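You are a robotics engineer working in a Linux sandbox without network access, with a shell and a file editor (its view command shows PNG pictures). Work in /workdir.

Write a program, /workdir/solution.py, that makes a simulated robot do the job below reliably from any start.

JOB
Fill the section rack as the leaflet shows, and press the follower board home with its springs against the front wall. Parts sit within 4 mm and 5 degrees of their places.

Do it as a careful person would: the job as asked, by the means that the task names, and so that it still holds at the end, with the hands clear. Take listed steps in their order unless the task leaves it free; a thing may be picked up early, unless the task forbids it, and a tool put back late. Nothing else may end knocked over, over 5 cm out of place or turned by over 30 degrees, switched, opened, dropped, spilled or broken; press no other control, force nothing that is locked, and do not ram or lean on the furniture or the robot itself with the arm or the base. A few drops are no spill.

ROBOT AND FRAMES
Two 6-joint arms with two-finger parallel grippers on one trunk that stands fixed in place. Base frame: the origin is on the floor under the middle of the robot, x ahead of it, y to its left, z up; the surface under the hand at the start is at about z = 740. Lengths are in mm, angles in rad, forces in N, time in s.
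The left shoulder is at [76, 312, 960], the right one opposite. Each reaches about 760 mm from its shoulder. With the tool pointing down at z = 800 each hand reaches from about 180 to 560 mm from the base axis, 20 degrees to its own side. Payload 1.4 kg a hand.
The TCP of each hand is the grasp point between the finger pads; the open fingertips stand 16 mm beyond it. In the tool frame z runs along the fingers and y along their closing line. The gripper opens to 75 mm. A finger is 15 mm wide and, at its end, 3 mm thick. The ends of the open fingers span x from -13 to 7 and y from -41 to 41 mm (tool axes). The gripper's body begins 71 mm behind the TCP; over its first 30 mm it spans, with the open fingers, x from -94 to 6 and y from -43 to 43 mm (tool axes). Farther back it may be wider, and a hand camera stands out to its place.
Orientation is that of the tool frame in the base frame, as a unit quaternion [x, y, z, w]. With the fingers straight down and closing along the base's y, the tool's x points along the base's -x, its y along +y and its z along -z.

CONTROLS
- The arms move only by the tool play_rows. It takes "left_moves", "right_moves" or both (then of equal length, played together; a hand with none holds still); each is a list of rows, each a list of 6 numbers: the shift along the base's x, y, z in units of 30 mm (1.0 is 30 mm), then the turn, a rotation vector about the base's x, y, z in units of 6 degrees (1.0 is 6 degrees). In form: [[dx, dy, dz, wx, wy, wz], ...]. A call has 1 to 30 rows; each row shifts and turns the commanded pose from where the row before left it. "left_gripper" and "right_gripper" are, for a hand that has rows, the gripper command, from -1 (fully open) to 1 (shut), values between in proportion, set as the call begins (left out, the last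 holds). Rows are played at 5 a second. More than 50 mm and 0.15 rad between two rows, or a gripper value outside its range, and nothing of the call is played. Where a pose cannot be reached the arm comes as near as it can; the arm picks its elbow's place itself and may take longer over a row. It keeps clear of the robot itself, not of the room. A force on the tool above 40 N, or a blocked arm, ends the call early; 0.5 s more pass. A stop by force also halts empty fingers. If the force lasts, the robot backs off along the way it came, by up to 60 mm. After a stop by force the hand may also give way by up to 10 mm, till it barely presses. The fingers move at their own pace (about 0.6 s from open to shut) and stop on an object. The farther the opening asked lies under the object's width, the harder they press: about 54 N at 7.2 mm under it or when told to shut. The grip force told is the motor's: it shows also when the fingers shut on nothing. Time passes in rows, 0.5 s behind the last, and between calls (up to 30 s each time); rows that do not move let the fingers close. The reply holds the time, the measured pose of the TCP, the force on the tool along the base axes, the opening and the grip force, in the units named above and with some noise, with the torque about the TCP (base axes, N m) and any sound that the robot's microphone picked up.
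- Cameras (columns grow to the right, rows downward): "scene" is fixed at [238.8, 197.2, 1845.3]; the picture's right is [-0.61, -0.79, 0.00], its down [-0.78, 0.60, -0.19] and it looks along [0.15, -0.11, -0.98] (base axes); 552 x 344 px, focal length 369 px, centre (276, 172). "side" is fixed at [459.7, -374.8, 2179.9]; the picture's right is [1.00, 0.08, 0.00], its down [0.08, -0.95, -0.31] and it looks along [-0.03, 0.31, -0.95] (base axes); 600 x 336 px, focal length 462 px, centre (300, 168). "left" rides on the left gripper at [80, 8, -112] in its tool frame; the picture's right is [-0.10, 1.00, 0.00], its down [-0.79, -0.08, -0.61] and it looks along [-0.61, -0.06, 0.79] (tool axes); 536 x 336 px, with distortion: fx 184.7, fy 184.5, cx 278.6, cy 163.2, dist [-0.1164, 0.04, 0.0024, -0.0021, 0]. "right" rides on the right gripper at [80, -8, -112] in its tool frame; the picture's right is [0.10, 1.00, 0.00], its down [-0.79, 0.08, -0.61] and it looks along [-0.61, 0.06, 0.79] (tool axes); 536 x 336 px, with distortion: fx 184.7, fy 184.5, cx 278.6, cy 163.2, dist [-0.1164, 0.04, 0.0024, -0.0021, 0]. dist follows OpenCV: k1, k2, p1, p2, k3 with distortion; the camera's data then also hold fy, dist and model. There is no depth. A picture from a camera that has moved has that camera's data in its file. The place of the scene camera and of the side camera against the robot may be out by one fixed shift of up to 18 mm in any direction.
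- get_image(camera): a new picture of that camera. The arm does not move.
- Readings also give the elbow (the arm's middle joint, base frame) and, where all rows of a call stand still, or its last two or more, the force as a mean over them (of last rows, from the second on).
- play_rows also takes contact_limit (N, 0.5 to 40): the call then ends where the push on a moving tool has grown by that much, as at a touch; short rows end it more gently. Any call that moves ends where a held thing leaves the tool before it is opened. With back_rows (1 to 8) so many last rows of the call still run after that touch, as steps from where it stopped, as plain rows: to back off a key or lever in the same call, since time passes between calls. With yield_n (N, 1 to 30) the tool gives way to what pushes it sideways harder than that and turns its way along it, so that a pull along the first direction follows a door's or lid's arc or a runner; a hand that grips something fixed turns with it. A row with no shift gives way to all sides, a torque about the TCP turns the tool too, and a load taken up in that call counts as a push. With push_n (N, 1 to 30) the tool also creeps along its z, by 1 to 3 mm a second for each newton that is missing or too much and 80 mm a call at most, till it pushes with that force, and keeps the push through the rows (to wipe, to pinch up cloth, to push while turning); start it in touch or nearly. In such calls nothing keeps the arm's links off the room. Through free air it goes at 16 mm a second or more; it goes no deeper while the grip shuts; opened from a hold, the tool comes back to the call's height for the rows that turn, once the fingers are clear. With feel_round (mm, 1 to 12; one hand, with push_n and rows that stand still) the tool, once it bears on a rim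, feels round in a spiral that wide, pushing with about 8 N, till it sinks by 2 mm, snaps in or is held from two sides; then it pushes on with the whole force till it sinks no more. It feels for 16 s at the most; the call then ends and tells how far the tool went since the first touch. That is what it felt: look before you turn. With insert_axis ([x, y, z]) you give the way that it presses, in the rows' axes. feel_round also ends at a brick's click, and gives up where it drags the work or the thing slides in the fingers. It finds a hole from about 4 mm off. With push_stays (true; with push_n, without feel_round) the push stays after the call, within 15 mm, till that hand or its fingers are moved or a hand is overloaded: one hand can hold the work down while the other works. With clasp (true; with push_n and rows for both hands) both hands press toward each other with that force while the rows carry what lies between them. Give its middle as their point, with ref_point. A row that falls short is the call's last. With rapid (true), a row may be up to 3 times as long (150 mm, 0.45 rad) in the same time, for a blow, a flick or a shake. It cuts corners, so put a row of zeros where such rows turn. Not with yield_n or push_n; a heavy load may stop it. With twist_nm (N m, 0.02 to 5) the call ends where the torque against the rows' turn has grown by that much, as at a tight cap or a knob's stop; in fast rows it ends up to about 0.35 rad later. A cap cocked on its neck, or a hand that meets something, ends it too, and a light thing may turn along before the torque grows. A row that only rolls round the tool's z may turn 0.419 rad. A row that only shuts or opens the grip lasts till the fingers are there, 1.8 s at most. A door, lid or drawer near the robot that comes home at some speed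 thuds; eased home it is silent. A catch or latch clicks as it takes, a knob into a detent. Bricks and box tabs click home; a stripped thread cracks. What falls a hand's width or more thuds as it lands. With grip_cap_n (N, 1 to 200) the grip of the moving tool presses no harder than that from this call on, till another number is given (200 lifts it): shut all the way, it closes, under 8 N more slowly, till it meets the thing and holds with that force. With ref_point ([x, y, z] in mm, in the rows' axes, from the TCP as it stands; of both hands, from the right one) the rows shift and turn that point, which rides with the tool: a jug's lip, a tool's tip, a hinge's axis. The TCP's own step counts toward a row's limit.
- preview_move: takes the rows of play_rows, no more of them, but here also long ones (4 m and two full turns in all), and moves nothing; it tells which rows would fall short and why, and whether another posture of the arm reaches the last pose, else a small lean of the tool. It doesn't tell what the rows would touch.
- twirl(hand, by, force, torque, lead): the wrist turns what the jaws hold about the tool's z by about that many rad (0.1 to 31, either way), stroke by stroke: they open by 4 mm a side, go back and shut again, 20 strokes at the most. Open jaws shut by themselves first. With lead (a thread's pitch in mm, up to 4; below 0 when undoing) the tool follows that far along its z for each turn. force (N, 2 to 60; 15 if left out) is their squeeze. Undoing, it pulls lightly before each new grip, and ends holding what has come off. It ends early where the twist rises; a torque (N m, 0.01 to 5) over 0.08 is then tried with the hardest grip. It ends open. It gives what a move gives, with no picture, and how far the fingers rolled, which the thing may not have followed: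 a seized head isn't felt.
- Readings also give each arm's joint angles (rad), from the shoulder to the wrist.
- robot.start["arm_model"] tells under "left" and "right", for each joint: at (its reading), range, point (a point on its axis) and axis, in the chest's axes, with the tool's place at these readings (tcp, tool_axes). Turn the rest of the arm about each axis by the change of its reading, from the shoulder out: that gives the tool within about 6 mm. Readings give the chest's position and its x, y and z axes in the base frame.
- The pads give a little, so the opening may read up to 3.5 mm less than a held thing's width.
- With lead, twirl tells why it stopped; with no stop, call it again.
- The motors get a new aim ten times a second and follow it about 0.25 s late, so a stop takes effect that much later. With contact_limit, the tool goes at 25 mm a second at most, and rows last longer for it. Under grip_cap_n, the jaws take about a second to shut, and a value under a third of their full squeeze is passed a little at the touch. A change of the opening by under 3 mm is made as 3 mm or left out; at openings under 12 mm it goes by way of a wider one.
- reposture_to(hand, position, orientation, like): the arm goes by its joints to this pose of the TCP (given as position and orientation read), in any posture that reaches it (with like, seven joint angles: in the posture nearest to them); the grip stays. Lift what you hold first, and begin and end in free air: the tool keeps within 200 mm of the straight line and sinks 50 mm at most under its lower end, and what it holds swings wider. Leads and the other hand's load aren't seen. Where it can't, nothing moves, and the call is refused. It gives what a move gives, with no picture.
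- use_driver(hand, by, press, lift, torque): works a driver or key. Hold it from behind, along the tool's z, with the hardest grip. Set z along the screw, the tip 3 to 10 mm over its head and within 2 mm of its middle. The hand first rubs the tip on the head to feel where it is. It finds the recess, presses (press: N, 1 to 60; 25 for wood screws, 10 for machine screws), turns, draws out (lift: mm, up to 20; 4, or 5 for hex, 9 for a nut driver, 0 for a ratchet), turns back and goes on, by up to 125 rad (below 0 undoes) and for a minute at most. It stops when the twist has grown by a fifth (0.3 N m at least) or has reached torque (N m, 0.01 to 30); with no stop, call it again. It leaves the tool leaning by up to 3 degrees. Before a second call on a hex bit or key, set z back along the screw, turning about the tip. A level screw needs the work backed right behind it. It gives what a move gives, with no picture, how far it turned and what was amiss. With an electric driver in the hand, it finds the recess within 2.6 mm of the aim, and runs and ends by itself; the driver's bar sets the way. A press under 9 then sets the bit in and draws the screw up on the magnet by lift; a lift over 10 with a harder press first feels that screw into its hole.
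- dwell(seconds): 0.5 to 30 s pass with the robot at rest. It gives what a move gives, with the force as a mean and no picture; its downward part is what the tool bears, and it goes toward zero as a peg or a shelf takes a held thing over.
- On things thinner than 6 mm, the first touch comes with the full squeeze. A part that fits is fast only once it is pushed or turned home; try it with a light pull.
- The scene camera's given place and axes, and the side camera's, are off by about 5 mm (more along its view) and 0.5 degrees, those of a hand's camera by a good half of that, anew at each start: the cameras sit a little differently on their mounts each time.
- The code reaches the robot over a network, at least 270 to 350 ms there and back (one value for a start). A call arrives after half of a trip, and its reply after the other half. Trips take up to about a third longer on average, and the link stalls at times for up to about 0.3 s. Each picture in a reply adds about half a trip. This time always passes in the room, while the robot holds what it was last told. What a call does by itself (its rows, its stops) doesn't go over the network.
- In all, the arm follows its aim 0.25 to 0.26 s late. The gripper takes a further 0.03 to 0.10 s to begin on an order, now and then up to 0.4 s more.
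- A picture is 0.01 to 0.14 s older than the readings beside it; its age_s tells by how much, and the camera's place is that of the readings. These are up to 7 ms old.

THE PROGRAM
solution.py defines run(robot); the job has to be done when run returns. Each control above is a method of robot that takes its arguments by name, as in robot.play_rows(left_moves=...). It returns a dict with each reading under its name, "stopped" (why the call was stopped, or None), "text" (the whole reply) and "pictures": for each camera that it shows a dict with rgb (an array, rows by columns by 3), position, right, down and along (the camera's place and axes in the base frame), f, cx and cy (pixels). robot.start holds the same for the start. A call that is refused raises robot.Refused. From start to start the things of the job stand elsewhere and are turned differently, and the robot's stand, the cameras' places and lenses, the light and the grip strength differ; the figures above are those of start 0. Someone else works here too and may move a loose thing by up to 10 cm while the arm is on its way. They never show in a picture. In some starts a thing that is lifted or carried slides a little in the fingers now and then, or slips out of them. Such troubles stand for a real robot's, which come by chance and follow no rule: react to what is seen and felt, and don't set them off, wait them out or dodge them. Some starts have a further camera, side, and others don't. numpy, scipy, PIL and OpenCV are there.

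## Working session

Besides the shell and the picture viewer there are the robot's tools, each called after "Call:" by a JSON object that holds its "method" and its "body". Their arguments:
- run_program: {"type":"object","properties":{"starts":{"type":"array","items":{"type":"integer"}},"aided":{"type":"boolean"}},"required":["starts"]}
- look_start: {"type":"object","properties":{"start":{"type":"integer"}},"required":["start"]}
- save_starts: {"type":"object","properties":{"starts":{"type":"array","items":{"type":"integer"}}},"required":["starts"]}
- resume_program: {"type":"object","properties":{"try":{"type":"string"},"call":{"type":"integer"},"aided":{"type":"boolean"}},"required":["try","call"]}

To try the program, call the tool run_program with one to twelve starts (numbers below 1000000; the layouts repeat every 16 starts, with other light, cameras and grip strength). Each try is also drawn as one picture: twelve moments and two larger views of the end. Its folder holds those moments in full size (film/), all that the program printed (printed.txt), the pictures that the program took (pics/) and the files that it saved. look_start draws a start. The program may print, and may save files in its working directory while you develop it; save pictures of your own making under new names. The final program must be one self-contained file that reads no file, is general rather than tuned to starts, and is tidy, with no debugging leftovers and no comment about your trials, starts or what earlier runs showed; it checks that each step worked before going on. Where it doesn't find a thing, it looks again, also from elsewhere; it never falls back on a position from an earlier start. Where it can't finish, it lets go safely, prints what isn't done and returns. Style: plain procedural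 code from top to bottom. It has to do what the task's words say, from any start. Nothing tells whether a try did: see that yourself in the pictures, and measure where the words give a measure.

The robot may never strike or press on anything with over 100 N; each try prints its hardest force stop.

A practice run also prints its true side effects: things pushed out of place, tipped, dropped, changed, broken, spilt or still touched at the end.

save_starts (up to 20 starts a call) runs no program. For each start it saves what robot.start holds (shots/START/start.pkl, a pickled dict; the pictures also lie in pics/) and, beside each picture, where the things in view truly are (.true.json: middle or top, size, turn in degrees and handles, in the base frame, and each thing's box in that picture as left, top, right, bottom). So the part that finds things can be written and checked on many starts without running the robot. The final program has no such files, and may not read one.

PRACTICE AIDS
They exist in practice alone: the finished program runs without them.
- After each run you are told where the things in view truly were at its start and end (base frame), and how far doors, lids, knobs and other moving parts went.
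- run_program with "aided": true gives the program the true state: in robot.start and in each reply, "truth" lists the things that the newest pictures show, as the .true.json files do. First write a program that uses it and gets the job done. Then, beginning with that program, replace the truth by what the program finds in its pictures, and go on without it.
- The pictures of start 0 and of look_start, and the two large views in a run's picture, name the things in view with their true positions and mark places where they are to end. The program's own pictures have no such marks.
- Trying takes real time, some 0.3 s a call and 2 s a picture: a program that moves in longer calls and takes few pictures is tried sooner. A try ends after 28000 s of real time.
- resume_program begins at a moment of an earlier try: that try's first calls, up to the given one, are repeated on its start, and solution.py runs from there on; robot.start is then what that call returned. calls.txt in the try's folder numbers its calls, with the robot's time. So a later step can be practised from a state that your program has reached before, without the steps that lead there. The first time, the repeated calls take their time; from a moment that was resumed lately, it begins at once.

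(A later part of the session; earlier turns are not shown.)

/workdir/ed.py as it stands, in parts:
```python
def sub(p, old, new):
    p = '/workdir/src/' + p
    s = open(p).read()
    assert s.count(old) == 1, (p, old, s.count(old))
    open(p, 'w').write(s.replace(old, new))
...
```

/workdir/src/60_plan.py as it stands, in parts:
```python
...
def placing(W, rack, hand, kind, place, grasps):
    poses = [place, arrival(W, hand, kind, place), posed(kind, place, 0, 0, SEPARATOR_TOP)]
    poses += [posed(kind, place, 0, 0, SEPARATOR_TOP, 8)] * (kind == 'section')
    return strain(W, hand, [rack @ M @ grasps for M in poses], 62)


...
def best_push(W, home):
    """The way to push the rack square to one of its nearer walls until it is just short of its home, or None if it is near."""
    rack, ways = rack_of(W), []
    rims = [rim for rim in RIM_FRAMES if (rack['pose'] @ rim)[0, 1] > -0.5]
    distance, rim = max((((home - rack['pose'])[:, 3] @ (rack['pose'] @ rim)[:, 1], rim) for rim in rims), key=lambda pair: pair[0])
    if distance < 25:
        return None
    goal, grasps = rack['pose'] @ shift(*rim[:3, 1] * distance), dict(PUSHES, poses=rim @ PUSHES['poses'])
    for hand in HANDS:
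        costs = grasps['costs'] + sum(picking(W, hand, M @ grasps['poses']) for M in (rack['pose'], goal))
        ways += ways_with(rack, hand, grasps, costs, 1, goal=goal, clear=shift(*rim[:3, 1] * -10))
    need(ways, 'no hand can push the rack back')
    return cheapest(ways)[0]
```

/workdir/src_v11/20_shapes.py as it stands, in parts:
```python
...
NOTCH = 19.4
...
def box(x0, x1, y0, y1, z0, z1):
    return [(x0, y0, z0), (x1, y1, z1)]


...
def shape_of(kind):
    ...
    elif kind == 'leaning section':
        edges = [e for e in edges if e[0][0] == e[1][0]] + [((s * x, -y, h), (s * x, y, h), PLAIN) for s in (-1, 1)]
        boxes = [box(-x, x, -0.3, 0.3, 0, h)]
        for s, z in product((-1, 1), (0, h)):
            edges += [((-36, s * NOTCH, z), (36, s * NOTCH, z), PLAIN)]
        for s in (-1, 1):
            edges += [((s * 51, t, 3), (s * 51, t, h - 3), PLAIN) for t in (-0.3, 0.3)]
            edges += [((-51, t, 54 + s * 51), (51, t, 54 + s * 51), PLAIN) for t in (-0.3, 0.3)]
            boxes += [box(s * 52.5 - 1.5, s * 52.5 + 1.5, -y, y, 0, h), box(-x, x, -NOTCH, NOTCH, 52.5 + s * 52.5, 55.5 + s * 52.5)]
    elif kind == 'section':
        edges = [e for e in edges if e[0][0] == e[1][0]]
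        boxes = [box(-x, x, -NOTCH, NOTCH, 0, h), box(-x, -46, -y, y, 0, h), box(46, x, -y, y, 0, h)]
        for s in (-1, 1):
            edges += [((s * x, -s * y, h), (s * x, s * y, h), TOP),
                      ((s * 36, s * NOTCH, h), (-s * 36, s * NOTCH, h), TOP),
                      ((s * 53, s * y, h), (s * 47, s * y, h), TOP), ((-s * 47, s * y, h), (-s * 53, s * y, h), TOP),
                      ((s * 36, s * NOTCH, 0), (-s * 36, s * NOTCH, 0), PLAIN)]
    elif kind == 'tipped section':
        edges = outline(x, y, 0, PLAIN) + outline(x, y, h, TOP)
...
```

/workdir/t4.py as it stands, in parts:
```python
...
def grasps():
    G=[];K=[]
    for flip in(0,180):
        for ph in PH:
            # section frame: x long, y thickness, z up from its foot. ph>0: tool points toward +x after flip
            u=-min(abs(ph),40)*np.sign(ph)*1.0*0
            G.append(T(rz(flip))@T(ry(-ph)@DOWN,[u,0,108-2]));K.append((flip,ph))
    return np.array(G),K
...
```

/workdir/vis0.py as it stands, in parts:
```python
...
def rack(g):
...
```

```bash
cd /workdir && cat runs/061_start196/out.txt | cut -c1-200 | grep -v "grip 3"
```

```text
=== seat
    1 seat_part 75/86 c [ 52.7 -89.   59.7] z 5.5..5.8 rot [-0.2  0.   0.2] T [ 52.5 -88.9  60. ] tilt 0 foot 6 R 386 125 -89
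-- section 2 at [302.  74.] right cost 7.1 G [ -0.4   0.8 111. ] [-179.1    4.9 -170. ] -> [0. 0.] 0 t 1672.5
    2 grab      71 c [ 52.8 -89.1  59.5] z 5.3..5.7 rot [-0.2 -0.1 -1.3] T [ 52.5 -88.9  60. ] tilt 0 foot 6 R 386 125 -89
    3 lift      85 c [ 54.4 -86.1  86.6] z 31.2..34.1 rot [-1.1  1.  -1.2] T [ 53.5 -86.9  88. ] tilt 2 foot 33 R 386 125 -89
      let go c [ 57.8 -66.   58.4] z 3.6..5.2 rot [ 0.3 -0.7 -0.1] open 49
    4 seat_part 75/70 c [ 54.5 -70.2  59.1] z 4.7..5.5 rot [ 0.  -0.4  0.4] T [ 53.8 -69.9  60. ] tilt 0 foot 6 R 386 125 -89
-- section 2 at [321.  72.] left cost 3.4 G [  0.    0.  114.5] [ -0.   0. 180.] -> [0. 0.] 0 t 1762.0
    5 grab      86 c [ 54.2 -70.2  58.7] z 4.5..4.9 rot [ 0.1 -0.2  0.4] T [ 53.8 -69.9  60. ] tilt 0 foot 6 R 386 125 -89
    6 lift      87 c [ 52.7 -72.4  83.3] z 29.0..29.6 rot [-0.  -0.3  0.4] T [ 51.8 -71.9  85. ] tilt 0 foot 31 R 386 125 -89
      let go c [ 50.6 -71.1  59.5] z 4.0..7.2 rot [2.1 0.7 0. ] open 49
    7 seat_part 74/86 c [ 50.5 -70.9  59.4] z 5.3..5.6 rot [ 0.2 -0.1  0.1] T [ 50.8 -70.9  60. ] tilt 0 foot 6 R 386 125 -89
-- section 2 at [320.  75.] left cost 3.5 G [  7.5   0.  114.5] [ -0.   0. 180.] -> [0. 0.] 0 t 1812.6
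    8 grab      91 c [ 50.6 -71.2  59.3] z 5.2..5.3 rot [ 0.1 -0.  -0. ] T [ 50.8 -70.9  60. ] tilt 0 foot 6 R 386 125 -89
    9 lift      89 c [ 52.5 -70.1  85.8] z 31.1..32.5 rot [ 0.6 -0.5 -0.4] T [ 51.8 -69.9  88. ] tilt 1 foot 33 R 386 125 -89
      let go c [ 51.8 -68.3  59.7] z 4.3..7.3 rot [ 2.6  0.4 -0.1] open 49
   10 seat_part 74/84 c [ 50.2 -65.9  59.3] z 5.0..5.6 rot [ 0.  -0.3  0.4] T [ 49.9 -65.9  60. ] tilt 0 foot 6 R 386 125 -89
=== displace -8
-- section 2 at [325.  75.] left cost 7.5 G [  7.9  -0.8 111. ] [   0.9    4.9 -170. ] -> [0. 0.] 0 t 1852.5
   11 grab      88 c [ 50.1 -65.7  59.1] z 4.7..5.5 rot [ 0.2 -0.3  0. ] T [ 49.9 -65.9  60. ] tilt 0 foot 6 R 386 125 -89
   12 lift      87 c [ 51.7 -67.2  85. ] z 30.1..31.8 rot [-0.2 -0.9 -1. ] T [ 50.9 -65.9  87. ] tilt 0 foot 32 R 386 125 -89
      let go c [ 52.5 -75.9  60. ] z 5.9..6.2 rot [-0.1  0.1 -0.1] open 42
=== seat
   13 seat_part 77/77 c [ 50.6 -72.8  59.5] z 5.3..5.8 rot [ 0.2 -0.2  1.4] T [ 49.7 -72.9  60. ] tilt 0 foot 6 R 386 125 -89
-- section 2 at [318.  74.] left cost 2.6 G [ -1.4   0.  114.4] [ -0. -10. 180.] -> [0. 0.] 0 t 1890.0
   14 grab      91 c [ 50.5 -73.   59.3] z 5.1..5.5 rot [ 0.2 -0.1  1.2] T [ 49.7 -72.9  60. ] tilt 0 foot 6 R 386 125 -89
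   15 lift      87 c [ 51.7 -71.6  85.2] z 30.5..31.8 rot [ 0.4 -0.5  1.1] T [ 51.8 -71.9  87. ] tilt 0 foot 33 R 386 125 -89
      let go c [ 52.5 -65.2  59.7] z 5.6..5.9 rot [-0.1  0.1  0.1] open 49
   16 seat_part 75/82 c [ 51.3 -65.9  59.2] z 4.7..5.7 rot [-0.1 -0.5  0.4] T [ 51.9 -65.9  60. ] tilt 0 foot 6 R 386 125 -89
=== displace -22
-- section 2 at [325.  74.] left cost 7.4 G [  1.2  -0.8 110.9] [   2.7   14.8 -169.7] -> [0. 0.] 0 t 1925.0
   17 grab      86 c [ 52.4 -65.9  59.1] z 4.7..5.5 rot [-0.3 -0.3  0.2] T [ 51.9 -65.9  60. ] tilt 0 foot 6 R 386 125 -89
   18 lift      83 c [ 53.2 -66.5  86.4] z 31.2..33.5 rot [ 0.6 -0.9  0.3] T [ 51.9 -65.9  88. ] tilt 1 foot 33 R 386 125 -89
      let go c [ 54.6 -88.   63. ] z 8.7..9.2 rot [0.3 0.2 0.1] open 42
=== seat
   19 seat_part 76/82 c [ 52.9 -87.4  59. ] z 4.8..5.2 rot [-0.   0.2  0.1] T [ 52.5 -87.9  60. ] tilt 0 foot 6 R 386 125 -89
-- section 2 at [303.  72.] right cost 5.9 G [ -1.4   0.  114.4] [180.  10. 180.] -> [0. 0.] 0 t 1973.7
   20 grab      80 c [ 51.5 -87.4  58.7] z 4.6..4.8 rot [-0.   0.1 -0.3] T [ 52.5 -87.9  60. ] tilt 0 foot 6 R 386 125 -89
  !! play_rows stopped in row 6 (right hand): the held thing left the tool; the commanded pose is now the measured one ["right joints allow a turn about the tool's z of: [2.618, -1.396]", 'stops so fa
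TROUBLE the right arm stopped short: stopped in row 6 (right hand): the held thing left the tool; the commanded pose is now the measured one in run>seat_parts>lift>go_through>follow>play
FAILED the right arm stopped short: stopped in row 6 (right hand): the held thing left the tool; the commanded pose is now the measured one
STATE s1 t 2018.1 calls 171
      let go c [ 54.9 -88.1  86. ] z 31.6..32.5 rot [ 0.2 -0.4 -0.3] open 44
=== seat
   21 seat_part 76/85 c [ 54.2 -72.9  59.1] z 4.6..5.5 rot [ 0.3  0.3 -1.3] T [ 54. -73.  60.] tilt 0 foot 6 R 385 125 -90
-- section 2 at [317.  72.] right cost 2.7 G [ -8.2   0.  114.5] [180.   5. 180.] -> [0. 0.] 0 t 2060.2
   22 grab      79 c [ 52.4 -73.3  58.7] z 4.4..5.0 rot [ 0.3  0.1 -1.6] T [ 54. -73.  60.] tilt 0 foot 6 R 385 125 -90
   23 lift      71 c [ 55.  -74.1  81.6] z 26.5..28.6 rot [-0.6 -0.9 -1.5] T [ 55. -73.  83.] tilt 0 foot 28 R 385 125 -90
      let go c [ 55.4 -67.9  60.1] z 4.9..7.5 rot [ 3.   0.1 -0. ] open 49
   24 seat_part 75/73 c [ 52.8 -66.1  58.8] z 4.3..5.3 rot [-0.4 -0.3 -0.8] T [ 54. -65.  60.] tilt 0 foot 6 R 385 125 -90
=== displace -6
-- section 2 at [323.  73.] right cost 7.3 G [ -0.8  -0.8 111. ] [178.2   9.8 169.8] -> [0. 0.] 0 t 2103.8
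   25 grab      87 c [ 52.4 -66.1  58.5] z 4.0..5.0 rot [-0.2 -0.4 -0.3] T [ 54. -65.  60.] tilt 0 foot 6 R 385 125 -90
   26 lift      69 c [ 55.  -66.8  82.2] z 27.3..29.1 rot [ 0.3 -0.8 -0.4] T [ 54. -66.  84.] tilt 0 foot 30 R 385 125 -90
      let go c [ 53.5 -70.7  61.6] z 7.2..8.0 rot [0.2 0.4 0.2] open 42
=== seat
   27 seat_part 78/73 c [ 51.5 -69.4  59.1] z 4.8..5.4 rot [-0.  -0.3  0.3] T [ 52. -69.  60.] tilt 0 foot 6 R 385 125 -90
-- section 2 at [320.  74.] left cost 4.2 G [  6.1   0.  114.4] [ -0. -10. 180.] -> [0. 0.] 0 t 2156.4
   28 grab      85 c [ 51.6 -69.4  58.9] z 4.7..5.2 rot [ 0.  -0.2  0.3] T [ 52. -69.  60.] tilt 0 foot 6 R 385 125 -90
   29 lift      86 c [ 51.7 -69.1  85. ] z 30.3..31.7 rot [ 0.7 -0.5  0.1] T [ 53. -69.  87.] tilt 1 foot 32 R 385 125 -90
      let go c [ 54.1 -68.1  59.4] z 4.2..6.6 rot [ 2.8 -0.  -0.1] open 49
   30 seat_part 78/81 c [ 54.1 -65.9  58.6] z 4.4..4.8 rot [-0.2  0.1  0.3] T [ 55. -65.  60.] tilt 0 foot 6 R 385 125 -90
=== displace -18
-- section 2 at [323.  71.] left cost 7.3 G [  0.8  -0.8 111. ] [   1.8    9.8 -169.8] -> [0. 0.] 0 t 2201.2
   31 grab      79 c [ 54.5 -66.3  58.4] z 4.1..4.8 rot [-0.3  0.2  0.2] T [ 55. -65.  60.] tilt 0 foot 6 R 385 125 -90
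   32 lift      79 c [ 54.9 -65.4  85.1] z 30.8..31.5 rot [-0.1 -0.3  0.2] T [ 55. -65.  86.] tilt 0 foot 32 R 385 125 -90
      let go c [ 53.3 -84.1  61.8] z 7.1..8.6 rot [ 0.3  0.6 -0. ] open 42
=== seat
   33 seat_part 79/78 c [ 52.2 -84.3  59.2] z 4.8..5.6 rot [-0.1 -0.4  0. ] T [ 53. -84.  60.] tilt 0 foot 6 R 385 125 -90
-- section 2 at [305.  72.] left cost 3.4 G [  0.    0.  114.5] [ -0.   0. 180.] -> [0. 0.] 0 t 2238.0
   34 grab      90 c [ 52.3 -84.4  59. ] z 4.7..5.3 rot [-0.  -0.3  0.2] T [ 53. -84.  60.] tilt 0 foot 6 R 385 125 -90
   35 lift      87 c [ 53.  -83.2  86.5] z 31.6..33.4 rot [ 0.2 -0.8  0.3] T [ 54. -83.  88.] tilt 1 foot 34 R 385 125 -90
      let go c [ 54.2 -67.8  59.7] z 4.3..7.1 rot [ 2.7  0.3 -0.1] open 49
   36 seat_part 77/84 c [ 53.3 -66.2  58.7] z 4.5..4.9 rot [-0.1  0.1  0.3] T [ 54. -66.  60.] tilt 0 foot 6 R 385 125 -90
=== displace -9
-- section 2 at [323.  72.] left cost 7.1 G [ -0.   -0.8 111.1] [  -0.    0. -170.] -> [0. 0.] 0 t 2277.0
   37 grab      86 c [ 53.5 -66.5  58.5] z 4.4..4.7 rot [-0.1  0.1  0.3] T [ 54. -66.  60.] tilt 0 foot 6 R 385 125 -90
   38 lift      73 c [ 54.6 -65.8  83.6] z 29.3..29.8 rot [-0.3  0.1  0. ] T [ 55. -64.  85.] tilt 0 foot 31 R 385 125 -90
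      let go c [ 53.8 -75.1  58.8] z 4.3..5.3 rot [-0.3  0.4 -0.2] open 42
=== seat
   39 seat_part 78/78 c [ 53.8 -75.   59.2] z 5.1..5.4 rot [-0.1 -0.1 -0.4] T [ 55. -74.  60.] tilt 0 foot 6 R 385 125 -90
-- section 2 at [314.  71.] left cost 2.3 G [ -8.2   0.  114.5] [ -0.  -5. 180.] -> [0. 0.] 0 t 2333.7
   40 grab      80 c [ 53.5 -75.1  59. ] z 4.8..5.3 rot [-0.  -0.2 -0.2] T [ 55. -74.  60.] tilt 0 foot 6 R 385 125 -90
   41 lift      88 c [ 54.5 -73.8  85.6] z 31.4..31.8 rot [-0.2 -0.1 -0.2] T [ 55. -74.  87.] tilt 1 foot 33 R 385 125 -90
      let go c [ 53.9 -65.3  59.3] z 5.2..5.4 rot [-0.1  0.  -0.1] open 49
   42 seat_part 78/82 c [ 53.7 -66.2  58.8] z 4.5..5.1 rot [-0.1  0.3 -0.2] T [ 55. -65.  60.] tilt 0 foot 6 R 385 125 -90
=== displace -22
-- section 2 at [323.  71.] left cost 7.0 G [ -0.   -0.8 111.1] [  -0.    0. -170.] -> [0. 0.] 0 t 2368.4
   43 grab      85 c [ 53.9 -66.3  58.6] z 4.5..4.8 rot [ 0.1  0.1 -0.9] T [ 55. -65.  60.] tilt 0 foot 6 R 385 125 -90
  !! play_rows stopped in row 5 (left hand): the held thing left the tool; the commanded pose is now the measured one ["left joints allow a turn about the tool's z of: [1.222, -2.967]", 'stops so far:
TROUBLE the left arm stopped short: stopped in row 5 (left hand): the held thing left the tool; the commanded pose is now the measured one in run>lift>go_through>follow>play
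FAILED the left arm stopped short: stopped in row 5 (left hand): the held thing left the tool; the commanded pose is now the measured one
STATE s2 t 2398.2 calls 346
      let go c [ 55.3 -66.4  87.4] z 33.1..33.7 rot [ 0.3 -0.2 -0.9] open 44
=== seat
   44 seat_part 76/80 c [ 54.4 -66.7  59.2] z 4.8..5.6 rot [-0.2  0.4  0.3] T [ 55. -66.  60.] tilt 0 foot 6 R 385 125 -90
STATE s3 t 2430.3 calls 358
VERDICT [358.3   0.   90. ] [1, 1, 0, 1, 1, 1, 1, 1, 1, 51, 1, 358]
```

```bash
cd /workdir && cat src/30_vision.py
```

```text
# ---------------------------------------------------------------- pictures

def project(view, X):
    """Pixels of points in the camera's frame, and their derivatives by those points."""
    z = np.maximum(X[:, 2], 1.0)
    x, y = X[:, 0] / z, X[:, 1] / z
    k1, k2, p1, p2, k3 = view['dist']
    r2 = np.minimum(x * x + y * y, 9.0)
    g, dg = 1 + r2 * (k1 + r2 * (k2 + r2 * k3)), 2 * (k1 + r2 * (2 * k2 + 3 * r2 * k3))
    uv = np.c_[x * g + 2 * p1 * x * y + p2 * (r2 + 2 * x * x), y * g + p1 * (r2 + 2 * y * y) + 2 * p2 * x * y]
    a, b, c = g + dg * x * x, dg * x * y, g + dg * y * y
    D = np.stack([np.c_[a, b, -a * x - b * y], np.c_[b, c, -b * x - c * y]], 1) / z[:, None, None]
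    return uv * view['focal'] + view['centre'], D * view['focal'][:, None]


def camera_of(picture):
    axes = np.array([picture['right'], picture['down'], picture['along']]).T
    return pose(Rotation.from_matrix(axes).as_matrix(), picture['position'])


def smoothed(rgb):
    image = cv2.GaussianBlur(rgb.astype(np.float32), (0, 0), 0.6)
    return image * (190 / np.percentile(image, 97))


def make_view(W, hand, picture):
    """A hand camera's picture with the arms' joints and the pixels that its own gripper leaves free."""
    joints = dict(W['joints'])
    joints[hand] = backward(hand, camera_of(picture) @ inverse(W['mount'][hand]))
    view = {'hand': hand, 'joints': joints, 'opening': dict(W['opening']), 'image': smoothed(picture['rgb']),
            'dist': picture['dist'], 'focal': np.array([picture['f'], picture['fy']]),
            'centre': np.array([picture['cx'], picture['cy']]) - 0.5}
    free = np.ones(view['image'].shape[:2], np.uint8)
    body = [(x, y, z) for x in (-40, 8) for y in (-46, 46) for z in (-62, -125)]
    to_camera = inverse(W['mount'][hand] @ twist(W['cal'][hand][MOUNT]))
    for points in (finger_points(-1, W['opening'][hand]), finger_points(1, W['opening'][hand]), body):
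        uv = project(view, apply(to_camera, points))[0]
        cv2.fillConvexPoly(free, cv2.convexHull(np.round(uv).astype(np.int32)), 0)
    view['free'] = cv2.erode(free, np.ones((7, 7), np.uint8), borderValue=0)
    return view


def pixels_at(image, uv):
    u, v = np.clip(uv + 0.5, 0, np.subtract(image.shape[1::-1], 1)).astype(int).T
    return image[v, u]


def is_free(view, uv):
    return pixels_at(view['free'], uv) > 0


def is_hidden(points, eye, solids, beyond=1.0):
    """Which rays from the eye meet one of the solids (boxes, pose) before they reach their points."""
    hidden = np.zeros(len(points), bool)
    for boxes, M in solids:
        back = inverse(M)
        start = apply(back, [eye])
        ray = (apply(back, points) - start + 1e-9).T[:, None]
        t0, t1 = (boxes[:, 0] + 0.2 - start).T[..., None] / ray, (boxes[:, 1] - 0.2 - start).T[..., None] / ray
        enter, leave = np.minimum(t0, t1).max(0), np.maximum(t0, t1).min(0)
        hidden |= ((enter < leave) & (leave > 0) & (enter < beyond)).any(0)
    return hidden


def is_doubled(uv, normal, length, owner, edge):
    """Which points of a thing fall on another of its edges that shows at a larger scale."""
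    a, b = cKDTree(uv).query_pairs(6, output_type='ndarray').T
    same = ((owner[a] == owner[b]) & (edge[a] != edge[b]) & (np.abs((normal[a] * normal[b]).sum(1)) > 0.95)
            & (np.abs(((uv[a] - uv[b]) * normal[a]).sum(1)) < 1))
    return np.isin(np.arange(len(uv)), np.where(length[a] < length[b], a, b)[same])


def find_edges(view, uv, normal, style, reach):
    """Offset (px) of the likeliest picture edge along each normal, and a weight for it."""
    steps = np.arange(-np.ceil(reach.max()) - 2.5, np.ceil(reach.max()) + 2.6, 0.5)
    colour = 0
    for aside in (-1.2, 0, 1.2):
        xy = uv[:, None] + normal[:, None] * steps[:, None] + aside * (normal[:, ::-1] * [1, -1])[:, None]
        xy = xy.astype(np.float32)
        colour = colour + cv2.remap(view['image'], xy[..., 0], xy[..., 1], cv2.INTER_LINEAR,
                                    borderMode=cv2.BORDER_REPLICATE) / 3
    change = colour[:, 6:-2] - colour[:, 2:-6]
    strength = np.linalg.norm(change, axis=2)
    strength = np.where(((style == TOP) & (reach > 3))[:, None] & (change[..., 0] > 0), 0.25 * strength, strength)
    groove = 1.5 * (colour[:, :-8, 0] + colour[:, 8:, 0] - 2 * colour[:, 4:-4, 0])
    strength = np.where((style == GROOVE)[:, None], np.maximum(groove, 0), strength)
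    steps = steps[5:-5]
    before, here, after = strength[:, :-2], strength[:, 1:-1], strength[:, 2:]
    score = ((here >= before) & (here > after) & (np.abs(steps) <= reach[:, None])) * np.minimum(here, 40)
    score = score * np.exp(-(steps / reach[:, None]) ** 2)
    at = np.arange(len(uv)), score.argmax(1)
    fine = 0.25 * (before[at] - after[at]) / np.minimum(before[at] - 2 * here[at] + after[at], -1e-6)
    return steps[at[1]] + np.clip(fine, -0.25, 0.25), np.clip((here[at] - 5) / 14, 0, 1) * (score[at] > 0)


# ---------------------------------------------------------------- the estimate of arms and things
# One Kalman filter holds both arms' calibrations and the poses of all things. A held thing's pose is
# kept in its tool's frame.

ARM_AT = {'left': slice(0, 27), 'right': slice(27, 54)}


def standing(kind, mm, degrees):
    """How unsure the pose of a thing is that stands on the table or in its stand."""
    sway = {'separator': 1.5, 'follower': 0.8}.get(kind, 0.05)
    return spread_of(mm, mm, 0.1, sway, 0.05, degrees)


def unsettle(W, things, frame, spread):
    """Allow for these things having moved together, by a twist of a frame given beside their poses."""
    A = np.zeros((len(W['cov']), 6))
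    for thing in things:
        A[thing['at']] = carry(inverse(thing['pose']) @ frame) * spread
    W['cov'] = W['cov'] + A @ A.T


def put_at(W, thing, M, spread, frame=None):
    """Forget what was known of a thing's pose."""
    thing['pose'] = M
    W['cov'][thing['at'], :] = W['cov'][:, thing['at']] = 0
    unsettle(W, [thing], M if frame is None else frame, spread)


def add_thing(W, kind, M, spread):
    n = len(W['cov'])
    W['cov'] = np.pad(W['cov'], (0, 6))
    thing = {'at': slice(n, n + 6), 'kind': kind, 'hand': None, 'place': None, 'seen': (0, 0.0)}
    put_at(W, thing, M, spread)
    W['things'].append(thing)
    return thing


def forget(W, things):
    kept = [t for t in W['things'] if t not in things]
    at = np.r_[tuple(ARM_AT.values()) + tuple(t['at'] for t in kept)]
    W['things'], W['cov'] = kept, W['cov'][np.ix_(at, at)]
    for number, thing in enumerate(kept):
        thing['at'] = slice(54 + 6 * number, 60 + 6 * number)


def rack_of(W):
    return W['things'][0]


def held_by(W, hand):
    return next((t for t in W['things'] if t['hand'] == hand), None)


def free_hands(W):
    return [hand for hand in HANDS if not held_by(W, hand)]


def placed(W):
    return [t for t in W['things'] if t['place'] is not None and not t['hand']]


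def loose(W, kind=None):
    return [t for t in W['things'][1:] if t['place'] is None and not t['hand'] and kind in (None, t['kind'])]


def moved_to(W, thing, M, spread):
    """Note that a standing thing is now at about M. The rack takes its parts along."""
    things = [thing] + placed(W) * (thing['kind'] == 'rack')
    motion = twist(untwist(M @ inverse(thing['pose'])))
    for t in things:
        t['pose'] = motion @ t['pose']
    unsettle(W, things, M, spread)


def tool_of(W, hand):
    return true_tool(hand, W['cal'][hand], W['joints'][hand])


def pose_of(W, thing):
    return tool_of(W, thing['hand']) @ thing['pose'] if thing['hand'] else thing['pose']


def eye_of(W, view):
    hand = view['hand']
    cal = W['cal'][hand]
    return true_tool(hand, cal, view['joints'][hand]) @ W['mount'][hand] @ twist(cal[MOUNT])


def tool_slopes(hand, cal, q):
    """The tool's twist in its own frame per unit of each calibration value."""
    moved = inverse(true_tool(hand, cal, q)) @ np.array([true_tool(hand, cal + d, q) for d in np.eye(len(cal)) * 1e-5])
    return np.c_[moved[:, :3, 3], moved[:, 2, 1], moved[:, 0, 2], moved[:, 1, 0]].T / 1e-5


def slopes_in(M, points, pull):
    """Change of pull . point per twist of the frame M, for points that ride in it."""
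    local = pull @ M[:3, :3]
    return np.c_[local, np.cross(apply(inverse(M), points), local)]


def edge_points(W, view, things, dx):
    """The edge points of things that a view should show, with the estimate moved by dx."""
    hand = view['hand']
    if 'slopes' not in view:
        view['slopes'] = {h: tool_slopes(h, W['cal'][h], view['joints'][h]) for h in HANDS}
    cal = {h: W['cal'][h] + dx[ARM_AT[h]] for h in HANDS}
    tools = {h: true_tool(h, cal[h], view['joints'][h]) for h in HANDS}
    eye = tools[hand] @ W['mount'][hand] @ twist(cal[hand][MOUNT])
    poses = {id(t): tools.get(t['hand'], np.eye(4)) @ t['pose'] @ twist(dx[t['at']]) for t in W['things']}
    frames = [poses[id(t)] for t in things]
    shapes = [SHAPES[t['kind']] for t in things]
    owner = np.repeat(np.arange(len(things)), [len(shape['edge']) for shape in shapes])
    points = np.concatenate([apply(M, shape['points']) for M, shape in zip(frames, shapes)])
    along = np.concatenate([shape['along'] @ M[:3, :3].T for M, shape in zip(frames, shapes)])
    style, edge = (np.concatenate([shape[key] for shape in shapes]) for key in ('style', 'edge'))
    X = apply(inverse(eye), points)
    uv, D = project(view, X)
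    tangent = np.einsum('nij,nj->ni', D, along @ eye[:3, :3])
    length = np.linalg.norm(tangent, axis=1)
    keep = (X[:, 2] > 20) & (length > 0.15) & is_free(view, uv)
    solids = [(SHAPES[t['kind']]['boxes'], poses[id(t)]) for t in W['things']]
    solids += [(hand_boxes(view['opening'][h]), tools[h]) for h in HANDS if h != hand]
    keep[keep] = ~is_hidden(points[keep], eye[:3, 3], solids)
    for number, t in enumerate(things):
        if t['kind'] == 'separator':
            # of a thin board's twin edges only the outline counts, and its ends don't when it is seen edge-on
            if abs(apply(inverse(frames[number]), [eye[:3, 3]])[0, 1]) < 30:
                keep &= (owner != number) | (np.abs(along @ frames[number][:3, 0]) > 0.9)
            mine = keep & (owner == number)
            keep[mine] = ~is_hidden(points[mine], eye[:3, 3], [(shapes[number]['boxes'], frames[number])], np.inf)
    normal = tangent[:, ::-1] * [-1, 1] / (length[:, None] + 1e-9)
    keep[keep] = ~is_doubled(uv[keep], normal[keep], length[keep], owner[keep], edge[keep])
    points, owner, normal = points[keep], owner[keep], normal[keep]
    pull = np.einsum('ni,nij->nj', normal, D[keep]) @ eye[:3, :3].T
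    J = np.zeros((len(points), len(dx)))
    J[:, ARM_AT[hand]] = -slopes_in(tools[hand], points, pull) @ view['slopes'][hand]
    J[:, ARM_AT[hand]][:, MOUNT] = -slopes_in(eye, points, pull)
    for number, t in enumerate(things):
        mine, carrier = owner == number, t['hand']
        if carrier:
            J[mine, ARM_AT[carrier]] += slopes_in(tools[carrier], points[mine], pull[mine]) @ view['slopes'][carrier]
        J[mine, t['at']] = slopes_in(frames[number], points[mine], pull[mine])
    return uv[keep], normal, style[keep], J, owner, edge[keep]


def fit(W, views, things, dx, reaches):
    """Move the estimate until the things' edges lie on those of the views.

    Returns the move, the new covariance, and each thing's count of points and share of matched ones."""
    prior = np.linalg.inv(W['cov'])
    for limit in reaches:
        rows = []
        for view in views:
            uv, normal, style, J, owner, edge = edge_points(W, view, things, dx)
            if len(uv):
                doubt = np.sqrt(((J @ W['cov']) * J).sum(1))
                reach = np.clip(3 * doubt + 1, 2, limit)
                offset, weight = find_edges(view, uv, normal, style, reach)
                # points of one edge share their errors
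                _, group, size = np.unique(owner * 100 + edge, return_inverse=True, return_counts=True)
                rows.append((J, offset, weight, owner, reach, 1 / (0.25 + 0.06 * size[group])))
        if not rows:
            return dx, W['cov'], [(0, 0.0)] * len(things)
        J, offset, weight, owner, reach, trust = (np.concatenate(column) for column in zip(*rows))
        step = np.zeros_like(dx)
        for _ in range(4):
            w = trust * weight / (1 + ((offset - J @ step) / (reach / 3)) ** 2)
            information = prior + J.T @ (J * w[:, None])
            step = np.linalg.solve(information, J.T @ (w * offset) - prior @ dx)
        dx = dx + step
    match = np.minimum(2 * weight, 1) * np.exp(-(offset - J @ step) ** 2)
    seen = [(int((owner == k).sum()), match[owner == k].sum() / max(1, (owner == k).sum())) for k in range(len(things))]
    return dx, np.linalg.inv(information), seen


def age_trims(W, joints):
    """The small remainder of an arm's calibration holds only near the posture where it was seen."""
    for hand in HANDS:
        keep = np.exp(-0.03 - np.linalg.norm(joints[hand] - W['trimmed_at'][hand]) / 0.4)
        at = slice(ARM_AT[hand].start + TRIM.start, ARM_AT[hand].stop)
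        W['cal'][hand][TRIM] *= keep
        W['cov'][at, :] *= keep
        W['cov'][:, at] *= keep
        W['cov'][at, at] += np.diag((1 - keep ** 2) * TRIM_SPREAD ** 2)
    W['trimmed_at'] = joints


def merit(seen):
    return sum(count * (share - 0.3) for count, share in seen)


def is_seen(thing, least=0.45):
    count, share = thing['seen']
    return count >= 15 and share > least


def update(W, views, things, tries=1):
    """Take views of one moment into the estimate. Things that don't show where expected are left out."""
    age_trims(W, views[0]['joints'])
    root = np.linalg.cholesky(W['cov'])
    starts = [root @ W['random'].normal(size=len(root)) * (k > 0) for k in range(tries)]
    dx, cov, seen = max((fit(W, views, things, start, (14, 9, 6, 4, 2.5, 2)) for start in starts),
                        key=lambda result: merit(result[2]))
    for thing, result in zip(things, seen):
        thing['seen'] = result
    good = [t for t in things if is_seen(t)]
    if good:
        dx, cov, _ = fit(W, views, good, dx, (2.5, 2))
        W['cov'] = (cov + cov.T) / 2
        for hand in HANDS:
            W['cal'][hand] += dx[ARM_AT[hand]]
        for thing in W['things']:
            thing['pose'] = thing['pose'] @ twist(dx[thing['at']])
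    return merit(seen)


def fork(W):
    """A copy of the estimate to try something on."""
    return dict(W, cal={hand: W['cal'][hand].copy() for hand in HANDS}, cov=W['cov'].copy(),
                things=[dict(thing) for thing in W['things']])


def adopt(W, trial):
    for thing, copy in zip(W['things'], trial['things']):
        thing.update(copy)
    W.update(trial, things=W['things'])
```

```bash
cd /workdir && cat src/35_search.py; awk 'length>128 {print FILENAME": "FNR": "length}' src/[0-8]*.py
```

```text
# ---------------------------------------------------------------- finding things

CELL = 2.0
AREA = np.stack(np.meshgrid(np.arange(100, 868, CELL), np.arange(-640, 640, CELL)), -1)
COUNT = {'separator': 3, 'section': 8, 'follower': 1}
APART = {'rack': (0, 0), 'separator': (123, 11), 'follower': (118, 15), 'section': (54, 24), 'tipped section': (54, 24)}
MIDDLE = shift(z=HEIGHT['section'] / 2)
COMB = grid(-39, 39, 0, 0, -39, 39, 26)


def edges_in(image, faint):
    """A picture's edges as numbers under 1 with the doubled direction of their slope as phase."""
    step = ((cv2.Sobel(image, -1, 1, 0) + 1j * cv2.Sobel(image, -1, 0, 1)) ** 2).sum(-1)
    return step / (np.abs(step) + faint ** 2)


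def likeness(W, views, kind, poses, mm=1.2):
    """How well the edges of a thing at each of many poses lie on those of the views, blurred by so much."""
    points, along, total = SHAPES[kind]['points'][::2], SHAPES[kind]['along'][::2], 0
    for view in views:
        M = inverse(eye_of(W, view)) @ poses
        X = apply(M, points).reshape(-1, 3)
        uv, D = project(view, X)
        way = np.einsum('nij,nj->ni', D, (along @ M[:, :3, :3].swapaxes(1, 2)).reshape(-1, 3)) @ [1, 1j]
        blur = mm * view['focal'][0] / np.linalg.norm(X[::50], axis=1).mean()
        edges = gaussian_filter(edges_in(view['image'], 45), blur) * view['free']
        match = -(pixels_at(edges, uv) * np.conj(way / (np.abs(way) + 0.1)) ** 2).real * (X[:, 2] > 20)
        total = total + match.reshape(len(poses), -1).mean(1)
    return total


def apart(kind, poses, M):
    """How far the corners of a thing at each of the poses are from where they are at M."""
    x, y = HALF[kind]
    corners = [(x, y, 0), (-x, -y, 0), (x, -y, HEIGHT[kind]), (-x, y, HEIGHT[kind])]
    return np.linalg.norm(apply(poses, corners) - apply(M, corners), axis=-1).max(-1)


def likeliest(W, views, kind, poses):
    """The numbers of up to three poses that match the views best and differ from each other."""
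    scores, found = likeness(W, views, kind, poses), []
    least = 0.85 * scores.max()
    while len(found) < 3 and scores.max() > least:
        found.append(scores.argmax())
        scores[apart(kind, poses, poses[found[-1]]) < 7] = -np.inf
    return found


def edge_map(W, views, kind):
    """Edges at the height of a thing's top, summed over views, with their doubled direction as phase.

    A separator's top is a thin light line."""
    points = np.c_[AREA.reshape(-1, 2), np.full(AREA.size // 2, FOOT[kind] + HEIGHT[kind])]
    edges, cover = 0, 0
    for view in views:
        X = apply(inverse(eye_of(W, view)), points)
        uv = project(view, X)[0]
        sharp = np.clip((620 - np.linalg.norm(X, axis=1)) / 200, 0, 1) * (X[:, 2] > 20) * is_free(view, uv)
        uv, sharp = uv.reshape(AREA.shape).astype(np.float32), sharp.reshape(AREA.shape[:2])
        image = cv2.remap(view['image'], uv[..., 0], uv[..., 1], cv2.INTER_LINEAR)
        found = edges_in(image, 90)
        if kind == 'separator':
            red, line = image[..., 0], 0
            for way in np.exp(1j * np.arange(8) * np.pi / 8):
                sides = [cv2.warpAffine(red, np.c_[np.eye(2), [d * way.real, d * way.imag]], red.shape[::-1]) for d in (-2, 2)]
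                line = line + np.maximum(red - np.maximum(*sides), 0) * way ** 2
            found = 0.5 * found + line / (np.abs(line) + 12)
        edges, cover = edges + sharp * found, cover + sharp
    return edges / (cover + 1)


def footprint(kind, M, margin):
    """The cells of the search area that a thing covers."""
    return (np.abs((AREA - M[:2, 3]) @ M[:2, :2]) < np.add(HALF[kind], margin)).all(-1)


def candidates(W, views, kind, count, blur=0.5):
    """The (score, pose) where the top of a further standing thing best matches the views."""
    edges = gaussian_filter(edge_map(W, views, kind), blur).astype(np.complex64)
    for thing in W['things']:
        edges[footprint(thing['kind'], pose_of(W, thing), 4)] = 0
    shape = sampled(kind, CELL)
    top = (shape['style'] == TOP) & (shape['points'][:, 2] == HEIGHT[kind])
    points, along = shape['points'][top], shape['along'][top]
    weight = np.ones(len(points)) / len(points)
    if kind == 'separator':
        # a mere line must end where the board does
        beyond = np.array([(s * x, 0, 0) for s in (-1, 1) for x in np.arange(120, 160, CELL)])
        points, along = np.r_[points, beyond], np.r_[along, 0 * beyond + [1, 0, 0]]
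        weight = np.r_[weight, np.full(len(beyond), -0.7 / len(beyond))]
    edges, best, yaws = fft2(edges), np.zeros(edges.shape), np.zeros(edges.shape)
    for yaw in np.arange(0, 90 if kind == 'rack' else 180, 4 if 'section' in kind else 1.5):
        cells, way = np.round(apply(turn(z=yaw), points) / CELL).astype(int), apply(turn(z=yaw), along)
        template = np.zeros(edges.shape, np.complex64)
        np.add.at(template, (cells[:, 1], cells[:, 0]), -weight * (way[:, 0] + 1j * way[:, 1]) ** 2)
        score = ifft2(edges * np.conj(fft2(template))).real
        best, yaws = np.maximum(best, score), np.where(score > best, yaw, yaws)
    found = []
    for _ in range(count):
        at = np.unravel_index(best.argmax(), best.shape)
        found.append((best[at], shift(*AREA[at], FOOT[kind]) @ turn(z=yaws[at])))
        best[footprint(kind, found[-1][1], APART[kind])] = 0
    return found


def trial_fit(W, views, kind, M, spread):
    """The pose, count of edge points and share of matched ones that views give a further thing at about M."""
    trial = fork(W)
    thing = add_thing(trial, kind, M, spread)
    dx, _, seen = fit(trial, views, [thing], np.zeros(len(trial['cov'])), (8, 5, 3, 2.5, 2))
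    return M @ twist(dx[thing['at']]), *seen[0]


def best_guess(W, views, guesses):
    """The (kind, pose, share) of that guess whose edges match the views best. A tipped section needs a clear lead."""
    results = []
    for kind, M in guesses:
        _, count, share = trial_fit(W, views, kind, M, standing(kind, 1, 0.3) * (1 if kind == 'rack' else 3))
        results.append((merit([(count, share)]) * (0.8 if kind == 'tipped section' else 1), kind, M, share))
    return max(results, key=lambda result: result[0])[1:]


def find_rack(W, views):
    """Find the rack with cameras that are still far off, and calibrate them on it."""
    seeds = []
    for view in views:
        for _, M in candidates(W, [view], 'rack', 2, 2.0):
            for angle in (0, 90):
                trial = fork(W)
                rack = add_thing(trial, 'rack', M @ turn(z=angle), standing('rack', 40, 5))
                seeds.append((update(trial, [view], [rack]), view, trial))
    _, first, trial = max(seeds, key=lambda seed: seed[0])
    rack, shown = rack_of(trial), set()
    rest = [view for view in views if view is not first]
    rest.sort(key=lambda view: (view['hand'] != first['hand'], -len(edge_points(trial, view, [rack], 0 * trial['cov'][0])[0])))
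    for view in rest:
        if update(trial, [view], [rack], 6 if view['hand'] in shown else 24) > 100:
            shown.add(view['hand'])
    if len(shown) < 2:
        return False
    # only the slots tell the rack's front from its back
    M = best_guess(dict(trial, things=[]), views, [('rack', rack['pose'] @ turn(z=angle)) for angle in (0, 180)])[1]
    put_at(trial, rack, M, standing('rack', 1, 0.3))
    W.update(trial)
    return True


def shown_in(W, views, things):
    """Take views one by one into the estimate, and tell which things any of them shows well."""
    shown = []
    for view in views:
        update(W, [view], things, 2)
        shown += [t for t in things if is_seen(t, 0.6) and t not in shown]
    return shown


def find_rack_again(W, views):
    """Look for the rack at its last place and then all over the table. It may have parts in it."""
    rack = rack_of(W)
    for M in [rack['pose']] + [M for _, M in candidates(dict(W, things=[]), views, 'rack', 3, 1.5)]:
        trial = fork(W)
        M = M @ turn(z=90 * round(yaw_of(inverse(M) @ rack['pose']) / 90))
        moved_to(trial, rack_of(trial), M, standing('rack', 4, 2))
        dx, _, seen = fit(trial, views, [rack_of(trial)], np.zeros(len(W['cov'])), (10, 7, 5, 3, 2.5, 2))
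        if seen[0][1] > 0.55:
            moved_to(W, rack, M @ twist(dx[rack['at']]), standing('rack', 2, 1))
            return True
    return False


def boxes_of(things):
    return [(SHAPES[t['kind']]['boxes'], t['pose']) for t in things]


def spring_sign(W, views, M):
    """How clearly the views show two dark springs on the -y face of a follower at M; below 0 on a plain face."""
    springs = apply(M, [(x, -13, z) for x in (-66, 66) for z in (55, 65, 75)])
    board = apply(M, [(x, -5.5, z) for x in (-25, 25) for z in (55, 65, 75)])
    ratios = []
    for view in views:
        eye = eye_of(W, view)
        if apply(inverse(M), [eye[:3, 3]])[0, 1] < -60:
            red, shown = [], True
            for points in (springs, board):
                X = apply(inverse(eye), points)
                uv = project(view, X)[0].astype(np.float32)
                red.append(cv2.remap(view['image'], uv[None, :, 0], uv[None, :, 1], cv2.INTER_LINEAR)[0, :, 0])
                shown = shown & (X[:, 2] > 20) & is_free(view, uv) & ~is_hidden(points, eye[:3, 3], boxes_of(W['things']))
            ratios += list((red[0] / (red[1] + 1))[shown])
    return 0.8 - np.median(ratios) if len(ratios) > 3 else 0.0


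def guesses_for(W, views, kind, M):
    """The (kind, pose) that a part may have whose top has been found; the top alone doesn't tell how it is turned."""
    if kind == 'follower':
        return [(kind, max(M, M @ turn(z=180), key=lambda N: spring_sign(W, views, N)))]
    return [('section', M), ('tipped section', M)]


def missing(W, kind):
    part = kind.split()[-1]
    return COUNT[part] - sum(t['kind'].endswith(part) for t in W['things'])


def parts_of(W, views, kind):
    """The (kind, pose) of further standing parts. Their other edges must bear their tops out, unless they are thin."""
    for score, M in candidates(W, views, kind, missing(W, kind) + 3):
        if kind == 'separator':
            yield from [(kind, M)] * int(score > 0.29)
        elif gap(M[None, :3, 3], 'rack', rack_of(W)['pose']) > 15:
            found, M, share = best_guess(W, views, guesses_for(W, views, kind, M))
            yield from [(found, M)] * int(score + share > 0.86)


def comb_at(W, view, points):
    """How much a view shows the yellow of a comb at points."""
    X = apply(inverse(eye_of(W, view)), points)
    uv = project(view, X)[0]
    red, green, blue = np.log(pixels_at(view['image'], uv) + 5).T
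    return np.clip((1.5 * green - blue - 0.5 * red - 0.17) / 0.1, 0, 1) * (red > green) * (X[:, 2] > 20) * is_free(view, uv)


def comb_spots(W, views, count):
    """Points over the table where the views agree best on a comb that is none of the loose parts'."""
    points, votes, spots = grid(150, 750, -640, 640, TABLE + 24, TABLE + 180, 14), 0, []
    for view in views:
        yellow = comb_at(W, view, points)
        yellow[yellow > 0] *= ~is_hidden(points[yellow > 0], eye_of(W, view)[:3, 3], boxes_of(loose(W)), np.inf)
        votes = votes + yellow
    for _ in range(count):
        spots.append(points[votes.argmax()])
        votes[np.linalg.norm(points - spots[-1], axis=1) < 75] = 0
    return spots


def comb_likeness(W, views, middles):
    """How well the views show a comb at each of many poses, where its own frame and other things let them."""
    points, total = apply(middles, COMB).reshape(-1, 3), 0
    for view in views:
        eye = eye_of(W, view)[:3, 3]
        ray = (eye - middles[:, None, :3, 3]) @ middles[:, :3, :3] - COMB
        framed = np.abs(COMB + ray * 24 / np.abs(ray[..., 1:2])).max(-1).ravel() < 51
        yellow = comb_at(W, view, points)
        total = total + np.where(framed, yellow - 0.3, -0.3 * yellow) * ~is_hidden(points, eye, boxes_of(W['things']))
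    return total.reshape(len(middles), -1).mean(1)


def scattered(W, poses, count, mm, degrees):
    """So many poses in all, drawn at random around the given ones."""
    moves = W['random'].normal(size=(count, 6)) * spread_of(mm, mm, mm, degrees, degrees, degrees)
    M = about(0, moves[:, 3]) @ about(1, moves[:, 4]) @ about(2, moves[:, 5])
    M[:, :3, 3] = moves[:, :3]
    return np.resize(poses, M.shape) @ M


def tumbled(W, views, spot):
    """The pose of a section near a spot, turned any way, that matches the nearest views best."""
    views = [view for view in views if is_free(view, project(view, apply(inverse(eye_of(W, view)), [spot]))[0])]
    views = sorted(views, key=lambda view: np.linalg.norm(eye_of(W, view)[:3, 3] - spot))[:10]
    W = dict(W, things=[t for t in W['things'] if gap([spot], t['kind'], t['pose']) < 110])
    middles = scattered(W, shift(*spot), 8000, 25, 180)
    middles = middles[np.argsort(comb_likeness(W, views, middles))[-40:]]
    for size in (1, 0.8, 0.6, 0.45, 0.3, 0.2):
        middles = np.r_[middles, scattered(W, middles, 500, 8 * size, 12 * size)]
        edges = likeness(W, views, 'leaning section', middles @ inverse(MIDDLE), 5 * size)
        middles = middles[np.argsort(comb_likeness(W, views, middles) + 2 * edges)[-12:]]
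    return middles[-1] @ inverse(MIDDLE)


def as_it_rests(M):
    """The (kind, pose) of a fallen section at M whose own z is most nearly up."""
    flips = [MIDDLE @ turn(x, y) @ inverse(MIDDLE) for x, y in product((0, 180), repeat=2)]
    return max(((kind, M @ flip @ inverse(LIES[kind][0])) for kind in LIES for flip in flips), key=lambda rest: rest[1][2, 2])


def find_fallen(W, views):
    """Look for a section that lies or leans somewhere, be it on the rack or in it. Returns whether one is found."""
    known, spread, found = [middle_of(t['kind'], t['pose']) for t in W['things']], spread_of(3, 3, 3, 3, 3, 2), []
    seeds = [tumbled(W, views, spot) for spot in comb_spots(W, views, 3)]
    # in a cell of the rack only its top shows
    seeds += [shift(z=RACK_FLOOR) @ M for _, M in candidates(dict(W, things=W['things'][1:]), views, 'section', 3)]
    for M, angle in product(seeds, (0, 90)):
        M = M @ MIDDLE @ turn(y=angle) @ inverse(MIDDLE)
        for _ in range(2):
            M, count, share = trial_fit(W, views, 'leaning section', M, spread)
        if share > 0.56 and count > 250 and np.linalg.norm(known[1:] - middle_of('section', M), axis=1).min() > 22:
            found.append((share, M))
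    if found:
        shown_in(W, views, [add_thing(W, *as_it_rests(max(found, key=lambda result: result[0])[1]), spread)])
    return bool(found)


def find_parts(W, views):
    """Find anew all parts that aren't at their places. Returns whether none is missing."""
    forget(W, loose(W))
    for kind in ('section', 'follower', 'separator', 'tipped section'):
        found = list(islice(parts_of(W, views, kind), missing(W, kind)))
        things = [add_thing(W, kind, M, standing(kind, 4, 2)) for kind, M in found]
        if things and kind != 'separator':
            shown_in(W, views, things)
    while missing(W, 'section') and find_fallen(W, views):
        pass
    return not any(missing(W, kind) for kind in COUNT)
src/20_shapes.py: 54: 132
src/60_plan.py: 200: 130
src/60_plan.py: 286: 129
src/60_plan.py: 349: 132
```

```bash
cd /workdir && rm -rf src_v12 && cp -r src src_v12 && python3 - <<'E'
from ed import *
sub('20_shapes.py', """            boxes += [box(s * 52.5 - 1.5, s * 52.5 + 1.5, -y, y, 0, h), box(-x, x, -NOTCH, NOTCH, 52.5 + s * 52.5, 55.5 + s * 52.5)]
""", """            boxes += [box(s * 52.5 - 1.5, s * 52.5 + 1.5, -y, y, 0, h),
                      box(-x, x, -NOTCH, NOTCH, 52.5 + s * 52.5, 55.5 + s * 52.5)]
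""")
sub('60_plan.py', """    \"\"\"The cheapest ways to take a thing with one of a set of grasps, with the fingers opened so much wider than it.\"\"\"""",
 """    \"\"\"The cheapest ways to take a thing with one of a set of grasps, the fingers opened so much wider than it.\"\"\"""")
sub('60_plan.py', """    distance, rim = max((((home - rack['pose'])[:, 3] @ (rack['pose'] @ rim)[:, 1], rim) for rim in rims), key=lambda pair: pair[0])
""", """    distances = [(home - rack['pose'])[:, 3] @ (rack['pose'] @ rim)[:, 1] for rim in rims]
    distance, rim = max(distances), rims[np.argmax(distances)]
""")
sub('60_plan.py', """    \"\"\"The cheapest way to take a part that is in the rack by its top again. Little play for the fingertips counts against it.\"\"\"""",
 """    \"\"\"The cheapest way to take a part in the rack by its top again. Little play for the fingertips counts against it.\"\"\"""")
E
sed -n 198,201p src/60_plan.py; head -5 src/10_geometry.py; awk 'length>126 {print FILENAME": "FNR": "length}' src/[0-8]*.py; python3 -m pyflakes --version 2>/dev/null; cat summ.py chk.py
```

```text
    """The (cost, hand, grasp) that suits one of the places best, wherever the part may come from."""
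    grasps = TOPS[kind]
    holds = [(grasps['costs'] + placing(W, rack, hand, kind, place, grasps['poses']), hand) for hand in hands for place in places]
    costs, hand = min(holds, key=lambda hold: hold[0].min())
from itertools import islice, product

import cv2
import numpy as np
from scipy.fft import fft2, ifft2
src/35_search.py: 67: 127
src/35_search.py: 137: 127
src/40_motion.py: 60: 127
src/60_plan.py: 30: 127
src/60_plan.py: 86: 127
src/60_plan.py: 103: 128
src/60_plan.py: 200: 130
src/60_plan.py: 231: 127
src/60_plan.py: 346: 127
src/65_handle.py: 38: 128
src/70_insert.py: 106: 128
import glob,sys,re
for f in sorted(glob.glob('/workdir/runs/%s*/out.txt'%sys.argv[1]),key=lambda f:int(re.search(r'start(\d+)',f).group(1))):
    s=open(f,errors='ignore').read(); n=int(re.search(r'start(\d+)',f).group(1)); B=s.split('\n-- ')[1:]
    def tag(b):
        k=b[:3]
        if 'insert' in b: return k+('%d'%(b.count('enter_rim') or (b.count('enter_sep')+1)//2))+'!'*('TROUBLE' in b)
        return '['+k+(' re' if '-> [0. 0.]' in b else '')+'!'*('TROUBLE' in b)+']'
    print(n,'L%d'%(n%16),' '.join(map(tag,B)).replace('1 ',' '),re.findall(r'VERDICT.*',s))
    for l in s.split('\n'):
        if l.startswith('TROUBLE') or 'Error' in l: print('     ',l[8:].replace('; the commanded pose is now the measured one','').replace('run>work>','')[:170])
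# usage: lines "start rack x y yaw | seps ... | secs ... | fol"; each thing x y z yaw
import sys, numpy as np
SL=(62.4,11,-40.4); ROWS=(88.1,36.7,-14.7,-65.8)
want={'sep':[(0,y,800) for y in SL],'sec':[(x,y,800) for y in ROWS for x in(-54.3,54.3)],'fol':[(0,-102,800)]}
for l in sys.stdin:
    if not l.strip(): continue
    p=l.split('|'); n,rx,ry,ra=map(float,p[0].split()); a=np.radians(ra); R=np.array([[np.cos(a),np.sin(a)],[-np.sin(a),np.cos(a)]])
    out=[]
    for k,s in zip(want,p[1:]):
        T=np.array(s.replace(',',' ').split(),float).reshape(-1,4); P=np.c_[(T[:,:2]-[rx,ry])@R.T,T[:,2]]
        D=np.linalg.norm(P[:,None]-np.array(want[k]),axis=2); assert len(T)==len(want[k]) and len(set(D.argmin(1)))==len(T),(n,k)
        per=360 if k=='fol' else 180
        out.append('%s %.1f mm %.0f deg'%(k,D.min(1).max(),np.abs((T[:,3]-ra+per/2)%per-per/2).max()))
    print(int(n),'; '.join(out))
```

```bash
cd /workdir && python3 - <<'E'
from ed import *
sub('60_plan.py', """    holds = [(grasps['costs'] + placing(W, rack, hand, kind, place, grasps['poses']), hand) for hand in hands for place in places]
""", """    holds = [(grasps['costs'] + placing(W, rack, hand, kind, place, grasps['poses']), hand)
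             for hand, place in product(hands, places)]
""")
sub('10_geometry.py', "from itertools import islice, product\n", '''"""Fill the section rack: three separators, eight sections from the back row on, then the follower board.

The hand cameras find the things by their edges and calibrate the soft arms on them. Every grasp and every
insertion is checked in pictures; after any trouble the hands draw back and the table is surveyed anew.
"""
from itertools import islice, product
''')
E
./build.sh
```

```text
(no output)
```

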